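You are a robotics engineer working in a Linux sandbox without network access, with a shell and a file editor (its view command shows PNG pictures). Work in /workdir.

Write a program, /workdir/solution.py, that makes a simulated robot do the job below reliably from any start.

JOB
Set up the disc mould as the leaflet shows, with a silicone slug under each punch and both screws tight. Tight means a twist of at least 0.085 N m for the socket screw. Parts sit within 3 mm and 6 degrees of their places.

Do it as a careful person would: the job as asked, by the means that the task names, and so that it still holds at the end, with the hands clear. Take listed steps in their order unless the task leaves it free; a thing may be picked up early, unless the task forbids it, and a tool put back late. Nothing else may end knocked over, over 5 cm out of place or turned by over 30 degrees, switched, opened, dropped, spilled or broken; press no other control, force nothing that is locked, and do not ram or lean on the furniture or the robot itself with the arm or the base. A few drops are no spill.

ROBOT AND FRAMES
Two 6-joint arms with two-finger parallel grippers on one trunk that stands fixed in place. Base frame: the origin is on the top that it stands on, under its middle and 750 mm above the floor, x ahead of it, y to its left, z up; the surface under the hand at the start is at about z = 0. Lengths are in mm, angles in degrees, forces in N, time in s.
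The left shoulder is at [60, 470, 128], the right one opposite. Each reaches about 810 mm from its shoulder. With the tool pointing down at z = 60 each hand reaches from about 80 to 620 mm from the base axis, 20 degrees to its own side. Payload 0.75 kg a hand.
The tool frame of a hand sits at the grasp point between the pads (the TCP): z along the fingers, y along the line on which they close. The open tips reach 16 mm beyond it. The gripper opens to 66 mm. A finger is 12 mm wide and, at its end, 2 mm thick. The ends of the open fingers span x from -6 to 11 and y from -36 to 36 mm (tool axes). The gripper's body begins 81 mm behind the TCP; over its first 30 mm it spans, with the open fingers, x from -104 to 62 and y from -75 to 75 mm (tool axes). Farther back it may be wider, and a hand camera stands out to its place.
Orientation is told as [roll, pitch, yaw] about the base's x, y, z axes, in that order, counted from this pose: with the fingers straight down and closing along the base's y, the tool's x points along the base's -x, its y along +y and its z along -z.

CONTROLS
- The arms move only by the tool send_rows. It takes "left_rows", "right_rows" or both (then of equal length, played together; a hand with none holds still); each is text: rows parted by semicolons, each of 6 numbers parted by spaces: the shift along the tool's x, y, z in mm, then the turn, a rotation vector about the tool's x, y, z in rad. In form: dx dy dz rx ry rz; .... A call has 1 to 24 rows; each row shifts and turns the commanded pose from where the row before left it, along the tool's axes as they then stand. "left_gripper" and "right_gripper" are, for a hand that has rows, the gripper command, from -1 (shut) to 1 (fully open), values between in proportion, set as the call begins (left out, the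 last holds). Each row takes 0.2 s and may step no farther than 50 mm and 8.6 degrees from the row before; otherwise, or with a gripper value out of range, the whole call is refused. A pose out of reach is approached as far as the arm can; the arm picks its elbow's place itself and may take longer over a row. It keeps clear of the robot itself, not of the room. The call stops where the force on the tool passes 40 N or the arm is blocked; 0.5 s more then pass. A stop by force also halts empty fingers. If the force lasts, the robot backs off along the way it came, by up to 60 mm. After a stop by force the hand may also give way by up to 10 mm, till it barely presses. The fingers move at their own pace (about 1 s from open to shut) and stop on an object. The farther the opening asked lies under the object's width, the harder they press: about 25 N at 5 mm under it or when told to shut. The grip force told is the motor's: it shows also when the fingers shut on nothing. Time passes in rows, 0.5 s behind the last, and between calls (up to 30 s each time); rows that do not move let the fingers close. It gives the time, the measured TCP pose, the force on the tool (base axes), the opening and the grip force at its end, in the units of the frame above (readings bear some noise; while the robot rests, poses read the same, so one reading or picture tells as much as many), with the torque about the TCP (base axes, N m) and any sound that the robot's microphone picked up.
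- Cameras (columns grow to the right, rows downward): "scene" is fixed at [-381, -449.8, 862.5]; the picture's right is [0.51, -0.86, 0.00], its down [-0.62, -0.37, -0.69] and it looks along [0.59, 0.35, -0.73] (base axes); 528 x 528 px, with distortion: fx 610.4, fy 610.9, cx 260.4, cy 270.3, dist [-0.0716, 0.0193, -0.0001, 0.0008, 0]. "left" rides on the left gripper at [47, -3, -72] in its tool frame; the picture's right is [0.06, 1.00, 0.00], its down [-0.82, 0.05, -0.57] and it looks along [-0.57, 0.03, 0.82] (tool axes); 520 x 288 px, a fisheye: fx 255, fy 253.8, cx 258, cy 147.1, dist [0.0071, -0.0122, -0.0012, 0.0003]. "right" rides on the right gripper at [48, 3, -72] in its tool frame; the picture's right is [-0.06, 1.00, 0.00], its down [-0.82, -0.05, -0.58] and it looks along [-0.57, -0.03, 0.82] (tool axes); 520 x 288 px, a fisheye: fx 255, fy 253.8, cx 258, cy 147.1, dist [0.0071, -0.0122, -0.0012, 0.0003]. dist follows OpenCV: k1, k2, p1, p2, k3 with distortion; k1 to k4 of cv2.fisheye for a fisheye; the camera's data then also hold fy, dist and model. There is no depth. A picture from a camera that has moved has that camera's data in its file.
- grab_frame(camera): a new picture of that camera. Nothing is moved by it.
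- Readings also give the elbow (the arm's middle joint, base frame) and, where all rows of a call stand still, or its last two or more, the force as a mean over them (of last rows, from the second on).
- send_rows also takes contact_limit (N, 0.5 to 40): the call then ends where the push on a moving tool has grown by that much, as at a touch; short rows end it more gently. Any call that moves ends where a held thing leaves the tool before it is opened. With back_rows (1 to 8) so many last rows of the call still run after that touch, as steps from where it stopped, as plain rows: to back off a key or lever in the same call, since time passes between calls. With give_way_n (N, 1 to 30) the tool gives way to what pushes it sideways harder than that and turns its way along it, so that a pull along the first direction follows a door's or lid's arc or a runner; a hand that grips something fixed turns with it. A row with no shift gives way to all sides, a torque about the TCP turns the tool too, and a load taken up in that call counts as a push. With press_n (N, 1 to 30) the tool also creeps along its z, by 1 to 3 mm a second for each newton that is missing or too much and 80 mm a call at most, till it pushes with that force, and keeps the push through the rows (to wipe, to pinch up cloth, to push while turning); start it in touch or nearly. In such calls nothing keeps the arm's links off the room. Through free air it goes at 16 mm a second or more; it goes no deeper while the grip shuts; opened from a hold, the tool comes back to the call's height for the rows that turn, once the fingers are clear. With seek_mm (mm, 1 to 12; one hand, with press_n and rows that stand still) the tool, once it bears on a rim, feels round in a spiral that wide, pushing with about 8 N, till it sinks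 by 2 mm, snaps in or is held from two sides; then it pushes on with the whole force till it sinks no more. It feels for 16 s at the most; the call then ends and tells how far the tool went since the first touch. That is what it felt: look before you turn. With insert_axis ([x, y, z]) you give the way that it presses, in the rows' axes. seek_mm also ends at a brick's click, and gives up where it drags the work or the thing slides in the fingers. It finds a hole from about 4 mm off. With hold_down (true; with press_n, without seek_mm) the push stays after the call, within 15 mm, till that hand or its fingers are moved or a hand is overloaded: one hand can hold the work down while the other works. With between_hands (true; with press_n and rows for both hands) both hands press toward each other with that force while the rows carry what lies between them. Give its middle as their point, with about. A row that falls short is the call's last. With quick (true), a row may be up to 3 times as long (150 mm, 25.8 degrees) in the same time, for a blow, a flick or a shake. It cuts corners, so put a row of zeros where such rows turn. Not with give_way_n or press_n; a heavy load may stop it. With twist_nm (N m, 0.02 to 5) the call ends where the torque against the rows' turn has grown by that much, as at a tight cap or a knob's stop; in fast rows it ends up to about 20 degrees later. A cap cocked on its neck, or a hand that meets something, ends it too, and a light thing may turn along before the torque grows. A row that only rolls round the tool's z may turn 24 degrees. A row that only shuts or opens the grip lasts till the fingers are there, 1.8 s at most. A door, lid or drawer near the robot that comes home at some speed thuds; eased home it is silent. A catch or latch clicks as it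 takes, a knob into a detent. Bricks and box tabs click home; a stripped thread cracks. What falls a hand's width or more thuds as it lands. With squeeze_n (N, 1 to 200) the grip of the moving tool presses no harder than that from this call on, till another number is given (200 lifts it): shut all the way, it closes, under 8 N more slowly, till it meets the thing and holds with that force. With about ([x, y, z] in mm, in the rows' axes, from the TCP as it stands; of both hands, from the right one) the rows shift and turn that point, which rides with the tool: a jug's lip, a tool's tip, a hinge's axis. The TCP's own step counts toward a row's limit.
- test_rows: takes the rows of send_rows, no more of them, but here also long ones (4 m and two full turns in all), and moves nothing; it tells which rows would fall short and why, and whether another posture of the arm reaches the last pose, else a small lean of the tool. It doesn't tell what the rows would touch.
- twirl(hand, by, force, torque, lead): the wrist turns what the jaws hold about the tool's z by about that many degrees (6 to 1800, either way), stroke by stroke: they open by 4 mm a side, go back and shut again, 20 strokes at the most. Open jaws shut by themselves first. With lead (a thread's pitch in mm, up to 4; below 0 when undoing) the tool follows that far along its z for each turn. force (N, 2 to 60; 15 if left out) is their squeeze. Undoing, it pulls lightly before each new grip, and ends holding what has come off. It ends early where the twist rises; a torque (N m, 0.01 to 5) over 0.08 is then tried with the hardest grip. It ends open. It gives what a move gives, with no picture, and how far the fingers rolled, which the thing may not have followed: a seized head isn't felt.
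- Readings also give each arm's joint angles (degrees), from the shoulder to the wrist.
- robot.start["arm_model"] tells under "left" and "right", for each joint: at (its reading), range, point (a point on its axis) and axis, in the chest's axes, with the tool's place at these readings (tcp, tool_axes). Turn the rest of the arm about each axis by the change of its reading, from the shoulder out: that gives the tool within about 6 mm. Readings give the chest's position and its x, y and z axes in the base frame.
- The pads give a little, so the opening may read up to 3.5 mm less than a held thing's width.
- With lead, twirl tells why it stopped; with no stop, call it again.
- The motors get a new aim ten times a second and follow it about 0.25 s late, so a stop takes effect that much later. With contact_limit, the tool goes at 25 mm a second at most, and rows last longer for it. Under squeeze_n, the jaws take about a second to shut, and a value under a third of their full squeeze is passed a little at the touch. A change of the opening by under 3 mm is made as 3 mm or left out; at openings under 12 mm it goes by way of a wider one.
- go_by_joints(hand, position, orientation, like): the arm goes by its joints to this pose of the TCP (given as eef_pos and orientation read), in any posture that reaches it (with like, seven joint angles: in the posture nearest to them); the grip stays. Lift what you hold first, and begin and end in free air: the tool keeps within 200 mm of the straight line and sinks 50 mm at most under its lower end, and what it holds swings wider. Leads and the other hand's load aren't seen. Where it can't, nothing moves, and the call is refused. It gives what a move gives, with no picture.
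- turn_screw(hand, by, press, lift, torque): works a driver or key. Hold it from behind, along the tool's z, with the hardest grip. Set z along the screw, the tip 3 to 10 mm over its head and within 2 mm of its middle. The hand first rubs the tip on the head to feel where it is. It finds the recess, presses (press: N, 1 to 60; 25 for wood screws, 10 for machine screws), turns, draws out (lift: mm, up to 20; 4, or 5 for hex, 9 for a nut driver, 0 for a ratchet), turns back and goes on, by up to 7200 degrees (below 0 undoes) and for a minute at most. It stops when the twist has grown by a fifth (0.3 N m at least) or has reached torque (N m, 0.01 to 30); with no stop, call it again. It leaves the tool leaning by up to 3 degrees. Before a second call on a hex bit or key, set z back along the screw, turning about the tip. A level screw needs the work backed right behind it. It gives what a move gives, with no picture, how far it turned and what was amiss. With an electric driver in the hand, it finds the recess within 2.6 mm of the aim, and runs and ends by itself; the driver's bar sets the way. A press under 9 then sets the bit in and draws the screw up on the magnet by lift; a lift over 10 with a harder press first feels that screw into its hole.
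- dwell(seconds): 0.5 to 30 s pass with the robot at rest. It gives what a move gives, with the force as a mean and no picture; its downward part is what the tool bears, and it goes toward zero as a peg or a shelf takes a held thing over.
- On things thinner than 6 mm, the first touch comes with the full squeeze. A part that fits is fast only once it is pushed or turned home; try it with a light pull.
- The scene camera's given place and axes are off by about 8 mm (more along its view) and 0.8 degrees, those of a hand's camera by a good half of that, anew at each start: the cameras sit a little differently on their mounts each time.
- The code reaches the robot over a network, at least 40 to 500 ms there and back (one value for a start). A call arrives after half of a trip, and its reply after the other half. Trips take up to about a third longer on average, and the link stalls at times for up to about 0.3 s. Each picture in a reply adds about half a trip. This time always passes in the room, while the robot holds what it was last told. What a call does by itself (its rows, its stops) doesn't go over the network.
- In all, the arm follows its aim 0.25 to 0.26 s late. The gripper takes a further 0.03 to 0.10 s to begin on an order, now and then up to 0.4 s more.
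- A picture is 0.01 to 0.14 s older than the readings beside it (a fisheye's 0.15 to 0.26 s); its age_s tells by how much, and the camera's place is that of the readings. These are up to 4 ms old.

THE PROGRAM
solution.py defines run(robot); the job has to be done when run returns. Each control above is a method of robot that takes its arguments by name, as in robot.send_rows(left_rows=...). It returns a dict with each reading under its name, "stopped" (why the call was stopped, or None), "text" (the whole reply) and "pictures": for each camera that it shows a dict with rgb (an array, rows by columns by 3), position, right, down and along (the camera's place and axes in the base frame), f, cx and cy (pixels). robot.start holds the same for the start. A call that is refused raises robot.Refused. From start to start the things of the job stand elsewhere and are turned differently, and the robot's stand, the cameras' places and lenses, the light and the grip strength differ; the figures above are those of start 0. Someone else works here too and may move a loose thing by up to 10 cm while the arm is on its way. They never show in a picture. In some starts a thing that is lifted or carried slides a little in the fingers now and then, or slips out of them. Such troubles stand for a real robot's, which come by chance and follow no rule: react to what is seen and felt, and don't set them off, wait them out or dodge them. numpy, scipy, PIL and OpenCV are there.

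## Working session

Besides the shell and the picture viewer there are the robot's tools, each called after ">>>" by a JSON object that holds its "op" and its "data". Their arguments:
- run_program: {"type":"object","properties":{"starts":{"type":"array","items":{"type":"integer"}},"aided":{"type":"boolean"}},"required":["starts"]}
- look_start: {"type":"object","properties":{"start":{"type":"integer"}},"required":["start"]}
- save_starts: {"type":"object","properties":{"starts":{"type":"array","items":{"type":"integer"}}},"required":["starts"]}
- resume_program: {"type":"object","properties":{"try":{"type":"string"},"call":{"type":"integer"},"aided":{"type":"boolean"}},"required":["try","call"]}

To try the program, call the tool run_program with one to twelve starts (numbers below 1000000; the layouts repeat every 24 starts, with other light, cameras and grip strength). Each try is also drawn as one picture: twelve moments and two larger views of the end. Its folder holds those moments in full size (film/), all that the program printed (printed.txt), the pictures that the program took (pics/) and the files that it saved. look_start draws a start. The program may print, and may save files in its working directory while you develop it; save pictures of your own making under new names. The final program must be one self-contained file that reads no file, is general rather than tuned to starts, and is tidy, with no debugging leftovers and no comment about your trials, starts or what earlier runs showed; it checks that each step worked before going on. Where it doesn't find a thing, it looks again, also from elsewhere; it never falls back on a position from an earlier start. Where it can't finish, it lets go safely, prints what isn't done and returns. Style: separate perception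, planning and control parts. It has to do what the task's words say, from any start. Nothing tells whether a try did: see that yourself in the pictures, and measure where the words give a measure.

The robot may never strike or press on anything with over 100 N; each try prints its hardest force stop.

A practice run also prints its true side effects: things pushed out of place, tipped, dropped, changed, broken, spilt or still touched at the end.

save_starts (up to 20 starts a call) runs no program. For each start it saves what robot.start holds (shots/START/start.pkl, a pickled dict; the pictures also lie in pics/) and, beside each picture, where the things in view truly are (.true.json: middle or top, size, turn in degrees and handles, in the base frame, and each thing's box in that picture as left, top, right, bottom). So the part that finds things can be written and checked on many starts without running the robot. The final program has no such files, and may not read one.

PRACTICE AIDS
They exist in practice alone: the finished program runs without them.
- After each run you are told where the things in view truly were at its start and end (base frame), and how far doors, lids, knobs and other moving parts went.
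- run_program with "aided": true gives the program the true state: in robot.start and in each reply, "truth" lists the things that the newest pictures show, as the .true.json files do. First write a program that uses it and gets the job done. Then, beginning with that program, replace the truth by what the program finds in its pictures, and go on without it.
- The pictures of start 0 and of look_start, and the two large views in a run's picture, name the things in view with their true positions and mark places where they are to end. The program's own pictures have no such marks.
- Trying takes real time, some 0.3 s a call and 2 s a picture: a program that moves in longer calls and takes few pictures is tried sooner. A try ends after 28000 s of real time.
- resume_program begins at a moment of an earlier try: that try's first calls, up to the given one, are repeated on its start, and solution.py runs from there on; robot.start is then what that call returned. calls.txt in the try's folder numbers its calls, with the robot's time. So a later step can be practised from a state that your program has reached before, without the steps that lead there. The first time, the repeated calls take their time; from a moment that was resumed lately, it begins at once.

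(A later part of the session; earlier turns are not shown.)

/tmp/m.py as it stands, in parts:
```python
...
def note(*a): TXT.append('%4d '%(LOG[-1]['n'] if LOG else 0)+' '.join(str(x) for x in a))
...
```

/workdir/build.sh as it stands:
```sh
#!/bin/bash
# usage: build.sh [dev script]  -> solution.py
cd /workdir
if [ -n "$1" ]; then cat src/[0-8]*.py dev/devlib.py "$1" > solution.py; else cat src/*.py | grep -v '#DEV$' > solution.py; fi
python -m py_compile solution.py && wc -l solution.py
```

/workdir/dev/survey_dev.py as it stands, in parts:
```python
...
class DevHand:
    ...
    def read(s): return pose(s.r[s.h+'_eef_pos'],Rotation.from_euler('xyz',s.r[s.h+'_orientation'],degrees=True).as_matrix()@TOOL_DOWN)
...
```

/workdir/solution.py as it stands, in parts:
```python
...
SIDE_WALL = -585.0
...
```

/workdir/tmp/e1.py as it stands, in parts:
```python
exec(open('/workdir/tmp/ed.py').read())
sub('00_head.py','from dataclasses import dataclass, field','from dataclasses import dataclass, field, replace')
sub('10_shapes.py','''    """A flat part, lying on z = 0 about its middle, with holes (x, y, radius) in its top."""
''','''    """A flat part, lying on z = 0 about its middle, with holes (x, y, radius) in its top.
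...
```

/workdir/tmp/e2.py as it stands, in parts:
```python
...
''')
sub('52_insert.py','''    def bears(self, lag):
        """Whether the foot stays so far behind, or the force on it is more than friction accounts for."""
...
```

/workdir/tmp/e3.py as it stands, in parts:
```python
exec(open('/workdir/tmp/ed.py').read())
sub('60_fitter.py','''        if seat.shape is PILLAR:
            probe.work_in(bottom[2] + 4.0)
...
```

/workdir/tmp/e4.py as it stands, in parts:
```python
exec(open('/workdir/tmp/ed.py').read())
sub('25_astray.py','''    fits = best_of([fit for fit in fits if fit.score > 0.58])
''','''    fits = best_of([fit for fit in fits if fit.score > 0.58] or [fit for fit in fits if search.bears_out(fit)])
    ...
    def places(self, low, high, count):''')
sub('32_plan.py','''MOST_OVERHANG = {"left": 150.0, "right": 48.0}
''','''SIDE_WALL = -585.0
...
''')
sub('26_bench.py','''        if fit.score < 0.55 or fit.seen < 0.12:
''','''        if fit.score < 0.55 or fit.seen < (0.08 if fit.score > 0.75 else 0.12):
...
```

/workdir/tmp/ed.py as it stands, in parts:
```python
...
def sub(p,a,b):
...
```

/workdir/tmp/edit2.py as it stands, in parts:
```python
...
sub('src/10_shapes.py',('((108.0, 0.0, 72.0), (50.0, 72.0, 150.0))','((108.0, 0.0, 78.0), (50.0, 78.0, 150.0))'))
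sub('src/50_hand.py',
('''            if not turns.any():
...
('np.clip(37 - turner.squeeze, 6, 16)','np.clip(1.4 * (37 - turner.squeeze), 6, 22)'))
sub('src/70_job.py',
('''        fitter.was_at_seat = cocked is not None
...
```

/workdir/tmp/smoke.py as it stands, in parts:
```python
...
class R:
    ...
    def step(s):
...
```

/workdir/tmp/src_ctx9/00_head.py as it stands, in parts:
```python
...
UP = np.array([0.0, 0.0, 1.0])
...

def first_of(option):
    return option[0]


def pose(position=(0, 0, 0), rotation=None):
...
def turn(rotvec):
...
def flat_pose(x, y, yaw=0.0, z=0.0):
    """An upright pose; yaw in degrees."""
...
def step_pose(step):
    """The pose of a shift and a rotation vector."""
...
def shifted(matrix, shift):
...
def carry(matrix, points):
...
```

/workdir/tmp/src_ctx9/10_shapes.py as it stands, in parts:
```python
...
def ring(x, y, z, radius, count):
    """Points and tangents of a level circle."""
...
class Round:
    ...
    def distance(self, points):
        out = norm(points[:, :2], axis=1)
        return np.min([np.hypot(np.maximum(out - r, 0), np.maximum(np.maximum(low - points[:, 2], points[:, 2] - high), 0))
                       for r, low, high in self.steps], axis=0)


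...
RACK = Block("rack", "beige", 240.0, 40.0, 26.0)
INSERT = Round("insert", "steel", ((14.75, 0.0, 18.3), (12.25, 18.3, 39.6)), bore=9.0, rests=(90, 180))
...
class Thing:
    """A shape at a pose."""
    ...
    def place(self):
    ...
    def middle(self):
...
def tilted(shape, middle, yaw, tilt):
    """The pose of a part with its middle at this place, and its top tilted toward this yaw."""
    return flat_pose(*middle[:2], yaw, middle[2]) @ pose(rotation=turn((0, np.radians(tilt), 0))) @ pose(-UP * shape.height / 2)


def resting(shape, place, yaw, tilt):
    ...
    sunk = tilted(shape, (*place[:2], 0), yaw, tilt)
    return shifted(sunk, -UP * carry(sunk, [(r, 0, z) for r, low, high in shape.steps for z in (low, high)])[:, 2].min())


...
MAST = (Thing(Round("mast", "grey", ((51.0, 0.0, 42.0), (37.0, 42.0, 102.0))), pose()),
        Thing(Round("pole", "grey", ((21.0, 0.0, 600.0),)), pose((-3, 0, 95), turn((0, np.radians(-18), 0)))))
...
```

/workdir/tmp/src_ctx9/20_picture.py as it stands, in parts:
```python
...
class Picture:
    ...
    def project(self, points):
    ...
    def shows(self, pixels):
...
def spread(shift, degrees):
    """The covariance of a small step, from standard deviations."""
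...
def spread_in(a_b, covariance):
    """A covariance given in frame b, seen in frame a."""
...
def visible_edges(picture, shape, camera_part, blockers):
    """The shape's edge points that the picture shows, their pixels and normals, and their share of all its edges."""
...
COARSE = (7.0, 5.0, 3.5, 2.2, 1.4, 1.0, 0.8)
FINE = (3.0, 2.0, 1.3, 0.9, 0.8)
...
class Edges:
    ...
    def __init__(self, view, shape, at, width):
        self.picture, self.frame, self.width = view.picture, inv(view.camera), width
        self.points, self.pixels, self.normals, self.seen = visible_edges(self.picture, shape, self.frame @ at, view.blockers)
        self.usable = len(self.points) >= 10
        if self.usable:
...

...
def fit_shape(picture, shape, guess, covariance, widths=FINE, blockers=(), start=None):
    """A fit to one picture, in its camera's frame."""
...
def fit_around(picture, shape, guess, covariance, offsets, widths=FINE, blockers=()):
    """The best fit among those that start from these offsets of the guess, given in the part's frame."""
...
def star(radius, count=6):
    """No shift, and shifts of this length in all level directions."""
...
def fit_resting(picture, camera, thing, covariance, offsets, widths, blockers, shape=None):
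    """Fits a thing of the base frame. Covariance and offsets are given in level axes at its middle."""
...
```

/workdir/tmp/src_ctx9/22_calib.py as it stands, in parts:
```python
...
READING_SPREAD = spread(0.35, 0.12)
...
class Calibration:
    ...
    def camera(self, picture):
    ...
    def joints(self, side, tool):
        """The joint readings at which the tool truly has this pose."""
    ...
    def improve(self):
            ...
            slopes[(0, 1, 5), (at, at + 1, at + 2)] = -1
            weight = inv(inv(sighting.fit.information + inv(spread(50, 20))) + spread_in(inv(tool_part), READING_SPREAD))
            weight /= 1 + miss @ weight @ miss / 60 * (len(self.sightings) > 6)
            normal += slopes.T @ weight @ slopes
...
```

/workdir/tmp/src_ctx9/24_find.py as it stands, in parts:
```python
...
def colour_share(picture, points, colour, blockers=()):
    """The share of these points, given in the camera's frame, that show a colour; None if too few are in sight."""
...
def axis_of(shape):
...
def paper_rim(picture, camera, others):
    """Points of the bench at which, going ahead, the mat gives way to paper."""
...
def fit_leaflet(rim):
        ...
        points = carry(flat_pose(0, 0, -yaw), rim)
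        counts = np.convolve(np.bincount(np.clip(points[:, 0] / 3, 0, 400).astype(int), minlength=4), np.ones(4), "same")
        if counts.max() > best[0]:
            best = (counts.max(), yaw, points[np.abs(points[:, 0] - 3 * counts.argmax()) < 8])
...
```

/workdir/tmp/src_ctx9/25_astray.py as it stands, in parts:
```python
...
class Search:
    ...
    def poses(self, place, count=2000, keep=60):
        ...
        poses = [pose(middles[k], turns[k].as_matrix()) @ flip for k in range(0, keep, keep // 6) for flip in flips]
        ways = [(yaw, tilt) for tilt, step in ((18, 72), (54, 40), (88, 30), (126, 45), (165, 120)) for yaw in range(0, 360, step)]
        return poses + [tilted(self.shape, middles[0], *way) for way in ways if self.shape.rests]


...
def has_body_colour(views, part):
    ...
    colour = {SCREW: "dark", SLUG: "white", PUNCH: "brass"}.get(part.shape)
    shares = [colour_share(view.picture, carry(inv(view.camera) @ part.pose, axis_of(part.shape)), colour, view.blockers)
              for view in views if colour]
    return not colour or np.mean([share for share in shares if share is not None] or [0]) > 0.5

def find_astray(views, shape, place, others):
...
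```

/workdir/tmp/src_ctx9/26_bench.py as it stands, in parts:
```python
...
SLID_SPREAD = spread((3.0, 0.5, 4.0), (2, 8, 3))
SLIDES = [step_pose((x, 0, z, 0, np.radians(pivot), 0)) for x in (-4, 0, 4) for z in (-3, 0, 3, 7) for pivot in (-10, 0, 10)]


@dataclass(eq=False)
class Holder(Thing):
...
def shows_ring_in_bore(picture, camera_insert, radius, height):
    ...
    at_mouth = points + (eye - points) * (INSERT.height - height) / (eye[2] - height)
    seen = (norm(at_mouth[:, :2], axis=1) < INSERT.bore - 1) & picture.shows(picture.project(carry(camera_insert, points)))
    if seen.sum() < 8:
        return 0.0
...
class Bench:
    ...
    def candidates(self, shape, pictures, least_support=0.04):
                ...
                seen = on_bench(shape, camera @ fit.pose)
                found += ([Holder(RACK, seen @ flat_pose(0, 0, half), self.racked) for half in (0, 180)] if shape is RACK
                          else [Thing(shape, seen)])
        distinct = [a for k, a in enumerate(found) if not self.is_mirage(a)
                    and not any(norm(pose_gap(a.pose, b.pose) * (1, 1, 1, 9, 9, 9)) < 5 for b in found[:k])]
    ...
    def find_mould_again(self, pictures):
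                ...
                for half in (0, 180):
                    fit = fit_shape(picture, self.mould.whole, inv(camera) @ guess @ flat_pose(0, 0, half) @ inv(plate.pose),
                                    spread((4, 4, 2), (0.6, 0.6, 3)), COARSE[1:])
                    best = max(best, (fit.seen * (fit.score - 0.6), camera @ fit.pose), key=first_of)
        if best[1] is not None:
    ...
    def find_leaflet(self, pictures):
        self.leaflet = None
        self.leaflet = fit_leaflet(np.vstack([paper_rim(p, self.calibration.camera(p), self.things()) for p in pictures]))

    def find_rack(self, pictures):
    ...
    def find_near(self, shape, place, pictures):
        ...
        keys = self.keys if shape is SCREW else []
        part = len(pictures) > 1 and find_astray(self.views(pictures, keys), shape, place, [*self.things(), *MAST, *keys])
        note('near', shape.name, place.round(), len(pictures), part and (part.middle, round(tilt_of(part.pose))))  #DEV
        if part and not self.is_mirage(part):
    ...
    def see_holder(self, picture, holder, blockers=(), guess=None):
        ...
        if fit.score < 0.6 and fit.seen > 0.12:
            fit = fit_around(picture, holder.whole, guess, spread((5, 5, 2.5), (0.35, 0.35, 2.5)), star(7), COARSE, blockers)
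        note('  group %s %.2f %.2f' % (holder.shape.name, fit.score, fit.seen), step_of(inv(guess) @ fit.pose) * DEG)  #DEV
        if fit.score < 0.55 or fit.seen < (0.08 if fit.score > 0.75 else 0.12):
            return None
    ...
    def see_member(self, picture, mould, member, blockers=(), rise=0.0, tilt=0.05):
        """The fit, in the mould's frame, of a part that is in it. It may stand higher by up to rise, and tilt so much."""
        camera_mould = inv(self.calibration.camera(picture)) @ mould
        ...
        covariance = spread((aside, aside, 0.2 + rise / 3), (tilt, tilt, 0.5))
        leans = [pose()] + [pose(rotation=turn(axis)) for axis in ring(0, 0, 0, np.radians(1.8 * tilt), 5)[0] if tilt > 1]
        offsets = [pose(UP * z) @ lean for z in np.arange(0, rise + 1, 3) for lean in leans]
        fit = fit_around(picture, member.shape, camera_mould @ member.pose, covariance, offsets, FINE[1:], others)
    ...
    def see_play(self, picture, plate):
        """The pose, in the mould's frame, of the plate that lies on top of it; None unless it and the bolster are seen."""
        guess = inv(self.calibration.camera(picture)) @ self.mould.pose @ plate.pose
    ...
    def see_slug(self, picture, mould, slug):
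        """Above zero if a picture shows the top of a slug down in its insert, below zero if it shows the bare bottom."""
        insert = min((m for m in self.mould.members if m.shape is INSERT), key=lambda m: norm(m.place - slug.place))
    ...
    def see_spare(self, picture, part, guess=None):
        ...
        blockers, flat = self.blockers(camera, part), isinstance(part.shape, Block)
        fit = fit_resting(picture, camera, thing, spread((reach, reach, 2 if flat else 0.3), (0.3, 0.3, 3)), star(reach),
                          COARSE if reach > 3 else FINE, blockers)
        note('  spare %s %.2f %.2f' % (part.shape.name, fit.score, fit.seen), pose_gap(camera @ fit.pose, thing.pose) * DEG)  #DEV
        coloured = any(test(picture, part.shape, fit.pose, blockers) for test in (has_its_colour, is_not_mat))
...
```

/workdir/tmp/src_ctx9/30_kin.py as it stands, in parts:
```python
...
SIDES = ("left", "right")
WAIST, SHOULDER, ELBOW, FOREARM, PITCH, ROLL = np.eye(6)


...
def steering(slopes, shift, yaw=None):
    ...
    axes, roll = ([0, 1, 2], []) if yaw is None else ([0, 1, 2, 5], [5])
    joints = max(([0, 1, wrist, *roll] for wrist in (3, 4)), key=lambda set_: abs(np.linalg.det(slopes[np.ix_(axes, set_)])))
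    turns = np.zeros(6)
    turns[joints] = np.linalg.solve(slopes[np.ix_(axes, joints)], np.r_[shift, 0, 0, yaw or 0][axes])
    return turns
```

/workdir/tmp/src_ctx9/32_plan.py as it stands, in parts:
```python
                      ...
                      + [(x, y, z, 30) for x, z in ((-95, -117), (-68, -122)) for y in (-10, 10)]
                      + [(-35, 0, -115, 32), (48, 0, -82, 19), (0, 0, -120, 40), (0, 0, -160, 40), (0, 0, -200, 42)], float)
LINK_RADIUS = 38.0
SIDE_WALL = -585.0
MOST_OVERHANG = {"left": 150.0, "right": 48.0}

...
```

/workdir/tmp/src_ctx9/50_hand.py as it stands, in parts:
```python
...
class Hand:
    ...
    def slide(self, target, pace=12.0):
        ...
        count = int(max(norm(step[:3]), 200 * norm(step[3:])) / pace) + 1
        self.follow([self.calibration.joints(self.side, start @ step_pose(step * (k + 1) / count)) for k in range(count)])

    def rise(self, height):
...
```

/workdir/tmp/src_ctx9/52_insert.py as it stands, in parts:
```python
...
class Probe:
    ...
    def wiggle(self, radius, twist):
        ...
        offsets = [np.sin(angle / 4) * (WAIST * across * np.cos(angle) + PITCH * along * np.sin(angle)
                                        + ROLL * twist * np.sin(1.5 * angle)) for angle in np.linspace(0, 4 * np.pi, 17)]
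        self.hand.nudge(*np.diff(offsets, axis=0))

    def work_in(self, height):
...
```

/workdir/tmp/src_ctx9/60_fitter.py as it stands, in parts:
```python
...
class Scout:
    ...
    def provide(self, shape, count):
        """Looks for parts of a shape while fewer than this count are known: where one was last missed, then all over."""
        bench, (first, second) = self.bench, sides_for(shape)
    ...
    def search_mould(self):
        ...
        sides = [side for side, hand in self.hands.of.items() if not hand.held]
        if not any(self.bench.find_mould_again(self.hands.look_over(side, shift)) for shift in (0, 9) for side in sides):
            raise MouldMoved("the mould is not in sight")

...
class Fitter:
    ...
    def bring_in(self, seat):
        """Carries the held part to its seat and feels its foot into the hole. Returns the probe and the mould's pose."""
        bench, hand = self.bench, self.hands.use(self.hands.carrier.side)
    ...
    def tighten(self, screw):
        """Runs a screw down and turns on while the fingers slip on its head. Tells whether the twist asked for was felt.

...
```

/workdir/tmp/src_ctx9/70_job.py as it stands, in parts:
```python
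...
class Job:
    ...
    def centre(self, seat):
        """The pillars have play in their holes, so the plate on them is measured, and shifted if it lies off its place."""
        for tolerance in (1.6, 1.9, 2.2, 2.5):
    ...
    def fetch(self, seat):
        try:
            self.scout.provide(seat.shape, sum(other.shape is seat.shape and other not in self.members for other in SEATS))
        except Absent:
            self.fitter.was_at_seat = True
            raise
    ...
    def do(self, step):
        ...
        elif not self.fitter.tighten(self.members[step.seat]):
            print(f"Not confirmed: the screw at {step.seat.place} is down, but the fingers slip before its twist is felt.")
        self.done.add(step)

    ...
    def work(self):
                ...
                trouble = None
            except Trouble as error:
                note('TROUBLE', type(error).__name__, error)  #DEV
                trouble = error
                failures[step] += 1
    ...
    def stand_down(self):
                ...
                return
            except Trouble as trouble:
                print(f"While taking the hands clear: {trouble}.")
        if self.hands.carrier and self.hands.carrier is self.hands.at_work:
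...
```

```bash
cd /workdir; cat > tmp/e5.py <<'E'
exec(open('/workdir/tmp/ed.py').read())
sub('10_shapes.py','''        out = norm(points[:, :2], axis=1)
        return np.min([np.hypot(np.maximum(out - r, 0), np.maximum(np.maximum(low - points[:, 2], points[:, 2] - high), 0))
''','''        out, z = norm(points[:, :2], axis=1), points[:, 2]
        return np.min([np.hypot(np.maximum(out - r, 0), np.maximum(np.maximum(low - z, z - high), 0))
''')
sub('10_shapes.py','''    return flat_pose(*middle[:2], yaw, middle[2]) @ pose(rotation=turn((0, np.radians(tilt), 0))) @ pose(-UP * shape.height / 2)
''','''    tilting = pose(rotation=turn((0, np.radians(tilt), 0)))
    return flat_pose(*middle[:2], yaw, middle[2]) @ tilting @ pose(-UP * shape.height / 2)
''')
sub('10_shapes.py','''    return shifted(sunk, -UP * carry(sunk, [(r, 0, z) for r, low, high in shape.steps for z in (low, high)])[:, 2].min())
''','''    outline = [(radius, 0, z) for radius, low, high in shape.steps for z in (low, high)]
    return shifted(sunk, -UP * carry(sunk, outline)[:, 2].min())
''')
sub('20_picture.py','''        self.points, self.pixels, self.normals, self.seen = visible_edges(self.picture, shape, self.frame @ at, view.blockers)
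''','''        edges = visible_edges(self.picture, shape, self.frame @ at, view.blockers)
        self.points, self.pixels, self.normals, self.seen = edges
''')
sub('22_calib.py','''            weight = inv(inv(sighting.fit.information + inv(spread(50, 20))) + spread_in(inv(tool_part), READING_SPREAD))
''','''            fit_spread = inv(sighting.fit.information + inv(spread(50, 20)))
            weight = inv(fit_spread + spread_in(inv(tool_part), READING_SPREAD))
''')
sub('24_find.py','''        counts = np.convolve(np.bincount(np.clip(points[:, 0] / 3, 0, 400).astype(int), minlength=4), np.ones(4), "same")
''','''        bins = np.clip(points[:, 0] / 3, 0, 400).astype(int)
        counts = np.convolve(np.bincount(bins, minlength=4), np.ones(4), "same")
''')
sub('25_astray.py','''        ways = [(yaw, tilt) for tilt, step in ((18, 72), (54, 40), (88, 30), (126, 45), (165, 120)) for yaw in range(0, 360, step)]
''','''        ways = [(yaw, tilt) for tilt, step in ((18, 72), (54, 40), (88, 30), (126, 45), (165, 120))
                for yaw in range(0, 360, step)]
''')
sub('25_astray.py','''    shares = [colour_share(view.picture, carry(inv(view.camera) @ part.pose, axis_of(part.shape)), colour, view.blockers)
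              for view in views if colour]
''','''    axis = carry(part.pose, axis_of(part.shape))
    shares = [colour_share(view.picture, carry(inv(view.camera), axis), colour, view.blockers)
              for view in views if colour]
''')
sub('26_bench.py','''SLIDES = [step_pose((x, 0, z, 0, np.radians(pivot), 0)) for x in (-4, 0, 4) for z in (-3, 0, 3, 7) for pivot in (-10, 0, 10)]
''','''SLIDES = [step_pose((x, 0, z, 0, np.radians(pivot), 0))
          for x in (-4, 0, 4) for z in (-3, 0, 3, 7) for pivot in (-10, 0, 10)]
''')
sub('26_bench.py','''    seen = (norm(at_mouth[:, :2], axis=1) < INSERT.bore - 1) & picture.shows(picture.project(carry(camera_insert, points)))
''','''    seen = picture.shows(picture.project(carry(camera_insert, points)))
    seen &= norm(at_mouth[:, :2], axis=1) < INSERT.bore - 1
''')
sub('26_bench.py','''                found += ([Holder(RACK, seen @ flat_pose(0, 0, half), self.racked) for half in (0, 180)] if shape is RACK
                          else [Thing(shape, seen)])
''','''                found += ([Holder(RACK, seen @ flat_pose(0, 0, half), self.racked) for half in (0, 180)]
                          if shape is RACK else [Thing(shape, seen)])
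''')
sub('26_bench.py','''                    fit = fit_shape(picture, self.mould.whole, inv(camera) @ guess @ flat_pose(0, 0, half) @ inv(plate.pose),
                                    spread((4, 4, 2), (0.6, 0.6, 3)), COARSE[1:])
''','''                    mould = inv(camera) @ guess @ flat_pose(0, 0, half) @ inv(plate.pose)
                    fit = fit_shape(picture, self.mould.whole, mould, spread((4, 4, 2), (0.6, 0.6, 3)), COARSE[1:])
''')
sub('26_bench.py','''        self.leaflet = fit_leaflet(np.vstack([paper_rim(p, self.calibration.camera(p), self.things()) for p in pictures]))
''','''        rims = [paper_rim(picture, self.calibration.camera(picture), self.things()) for picture in pictures]
        self.leaflet = fit_leaflet(np.vstack(rims))
''')
sub('26_bench.py','''        part = len(pictures) > 1 and find_astray(self.views(pictures, keys), shape, place, [*self.things(), *MAST, *keys])
''','''        others = [*self.things(), *MAST, *keys]
        part = len(pictures) > 1 and find_astray(self.views(pictures, keys), shape, place, others)
''')
sub('26_bench.py','''            fit = fit_around(picture, holder.whole, guess, spread((5, 5, 2.5), (0.35, 0.35, 2.5)), star(7), COARSE, blockers)
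''','''            fit = fit_around(picture, holder.whole, guess, spread((5, 5, 2.5), (0.35, 0.35, 2.5)),
                             star(7), COARSE, blockers)
''')
sub('26_bench.py','''"""The fit, in the mould's frame, of a part that is in it. It may stand higher by up to rise, and tilt so much."""''','''"""The fit, in the mould's frame, of a part in it. It may stand higher by up to rise, and tilt so much."""''')
sub('26_bench.py','''        leans = [pose()] + [pose(rotation=turn(axis)) for axis in ring(0, 0, 0, np.radians(1.8 * tilt), 5)[0] if tilt > 1]
''','''        axes = ring(0, 0, 0, np.radians(1.8 * tilt), 5)[0] if tilt > 1 else ()
        leans = [pose()] + [pose(rotation=turn(axis)) for axis in axes]
''')
sub('26_bench.py','''"""The pose, in the mould's frame, of the plate that lies on top of it; None unless it and the bolster are seen."""''','''"""The pose, in the mould's frame, of the plate on top of it; None unless it and the bolster are seen."""''')
sub('26_bench.py','''"""Above zero if a picture shows the top of a slug down in its insert, below zero if it shows the bare bottom."""''','''"""Above zero if a picture shows a slug's top down in its insert, below zero if it shows the bare bottom."""''')
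sub('26_bench.py','''        fit = fit_resting(picture, camera, thing, spread((reach, reach, 2 if flat else 0.3), (0.3, 0.3, 3)), star(reach),
                          COARSE if reach > 3 else FINE, blockers)
''','''        fit = fit_resting(picture, camera, thing, spread((reach, reach, 2 if flat else 0.3), (0.3, 0.3, 3)),
                          star(reach), COARSE if reach > 3 else FINE, blockers)
''')
sub('30_kin.py','''    joints = max(([0, 1, wrist, *roll] for wrist in (3, 4)), key=lambda set_: abs(np.linalg.det(slopes[np.ix_(axes, set_)])))
''','''    joints = max(([0, 1, wrist, *roll] for wrist in (3, 4)),
                 key=lambda chosen: abs(np.linalg.det(slopes[np.ix_(axes, chosen)])))
''')
sub('30_kin.py','''WAIST, SHOULDER, ELBOW, FOREARM, PITCH, ROLL = np.eye(6)
''','''WAIST, SHOULDER, _, _, PITCH, ROLL = np.eye(6)
''')
sub('32_plan.py','''                      + [(-35, 0, -115, 32), (48, 0, -82, 19), (0, 0, -120, 40), (0, 0, -160, 40), (0, 0, -200, 42)], float)
''','''                      + [(-35, 0, -115, 32), (48, 0, -82, 19), (0, 0, -120, 40), (0, 0, -160, 40), (0, 0, -200, 42)],
                      float)
''')
sub('32_plan.py','''SIDE_WALL = -585.0
''','''SIDE_WALL = -585.0   # the least y that is free, beside the right arm
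''')
sub('50_hand.py','''        self.follow([self.calibration.joints(self.side, start @ step_pose(step * (k + 1) / count)) for k in range(count)])
''','''        tools = [start @ step_pose(step * (k + 1) / count) for k in range(count)]
        self.follow([self.calibration.joints(self.side, tool) for tool in tools])
''')
sub('52_insert.py','''                                        + ROLL * twist * np.sin(1.5 * angle)) for angle in np.linspace(0, 4 * np.pi, 17)]
''','''                                        + ROLL * twist * np.sin(1.5 * angle))
                   for angle in np.linspace(0, 4 * np.pi, 17)]
''')
sub('60_fitter.py','''"""Looks for parts of a shape while fewer than this count are known: where one was last missed, then all over."""''','''"""Looks for parts of a shape while fewer than so many are known: where one was last missed, then all over."""''')
sub('60_fitter.py','''        if not any(self.bench.find_mould_again(self.hands.look_over(side, shift)) for shift in (0, 9) for side in sides):
''','''        looks = (self.hands.look_over(side, shift) for shift in (0, 9) for side in sides)
        if not any(map(self.bench.find_mould_again, looks)):
''')
sub('60_fitter.py','''"""Carries the held part to its seat and feels its foot into the hole. Returns the probe and the mould's pose."""''','''"""Carries the held part to its seat and feels it into the hole. Returns the probe and the mould's pose."""''')
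sub('60_fitter.py','''"""Runs a screw down and turns on while the fingers slip on its head. Tells whether the twist asked for was felt.''','''"""Runs a screw down and turns on while the fingers slip on its head. Tells whether it was felt to be tight.''')
sub('70_job.py','''"""The pillars have play in their holes, so the plate on them is measured, and shifted if it lies off its place."""''','''"""The pillars have play, so the plate on them is measured, and shifted if it lies off its place."""''')
sub('70_job.py','''        try:
            self.scout.provide(seat.shape, sum(other.shape is seat.shape and other not in self.members for other in SEATS))
''','''        needed = sum(other.shape is seat.shape and other not in self.members for other in SEATS)
        try:
            self.scout.provide(seat.shape, needed)
''')
sub('70_job.py','''            print(f"Not confirmed: the screw at {step.seat.place} is down, but the fingers slip before its twist is felt.")
''','''            print(f"Not confirmed: the screw at {step.seat.place} is down, but the fingers slip short of its twist.")
''')
sub('00_head.py','''def first_of(option):''','''# A computation that a poor picture upsets is dealt with like any other trouble.
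TROUBLES = (Trouble, ValueError, cv2.error)


def first_of(option):''')
sub('70_job.py','''            except Trouble as error:
                note('TROUBLE', type(error).__name__, error)  #DEV
''','''            except TROUBLES as error:
                note('TROUBLE', type(error).__name__, error, '' if isinstance(error, Trouble) else __import__('traceback').format_exc())  #DEV
''')
sub('70_job.py','''            except Trouble as trouble:
                print(f"While''','''            except TROUBLES as trouble:
                print(f"While''')
s=open('/workdir/src/90_run.py').read().replace('except Trouble as','except TROUBLES as');open('/workdir/src/90_run.py','w').write(s)
E
python tmp/e5.py; grep -n "FOREARM\b" src/*.py | grep -v "self.FOREARM"; ./build.sh; awk 'length>120' solution.py | wc -l; ./build.sh dev/e20.py; (timeout 500 python tmp/smoke.py 037_start54 420 2>&1 | tail -15) 
```

```text
src/30_kin.py:15:    FOREARM = 300.0
2846 solution.py
0
2931 solution.py
   0 == survey the bench 
  82 == set in the insert at (24.0, 0.0) 
 118 == set in the insert at (-12.0, 0.0) 
 153 == set in the insert at (-48.0, 0.0) 
 187 == set in the retainer plate at (-12.0, 0.0) 
 224 == set in the screw at (-80.0, -13.0) 
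 258 == start the screw at (-80.0, -13.0) 
 300 == set in the screw at (56.0, 13.0) 
 332 == start the screw at (56.0, 13.0) 
 366 == tighten the screw at (56.0, 13.0) 
calls 421 73 s
```

```bash
cd /workdir; ./build.sh; cp solution.py tmp/final_a.py; grep -n "note(\|checkpoint\|#DEV\|pickle\|open(" solution.py | head
```

```text
2846 solution.py
```

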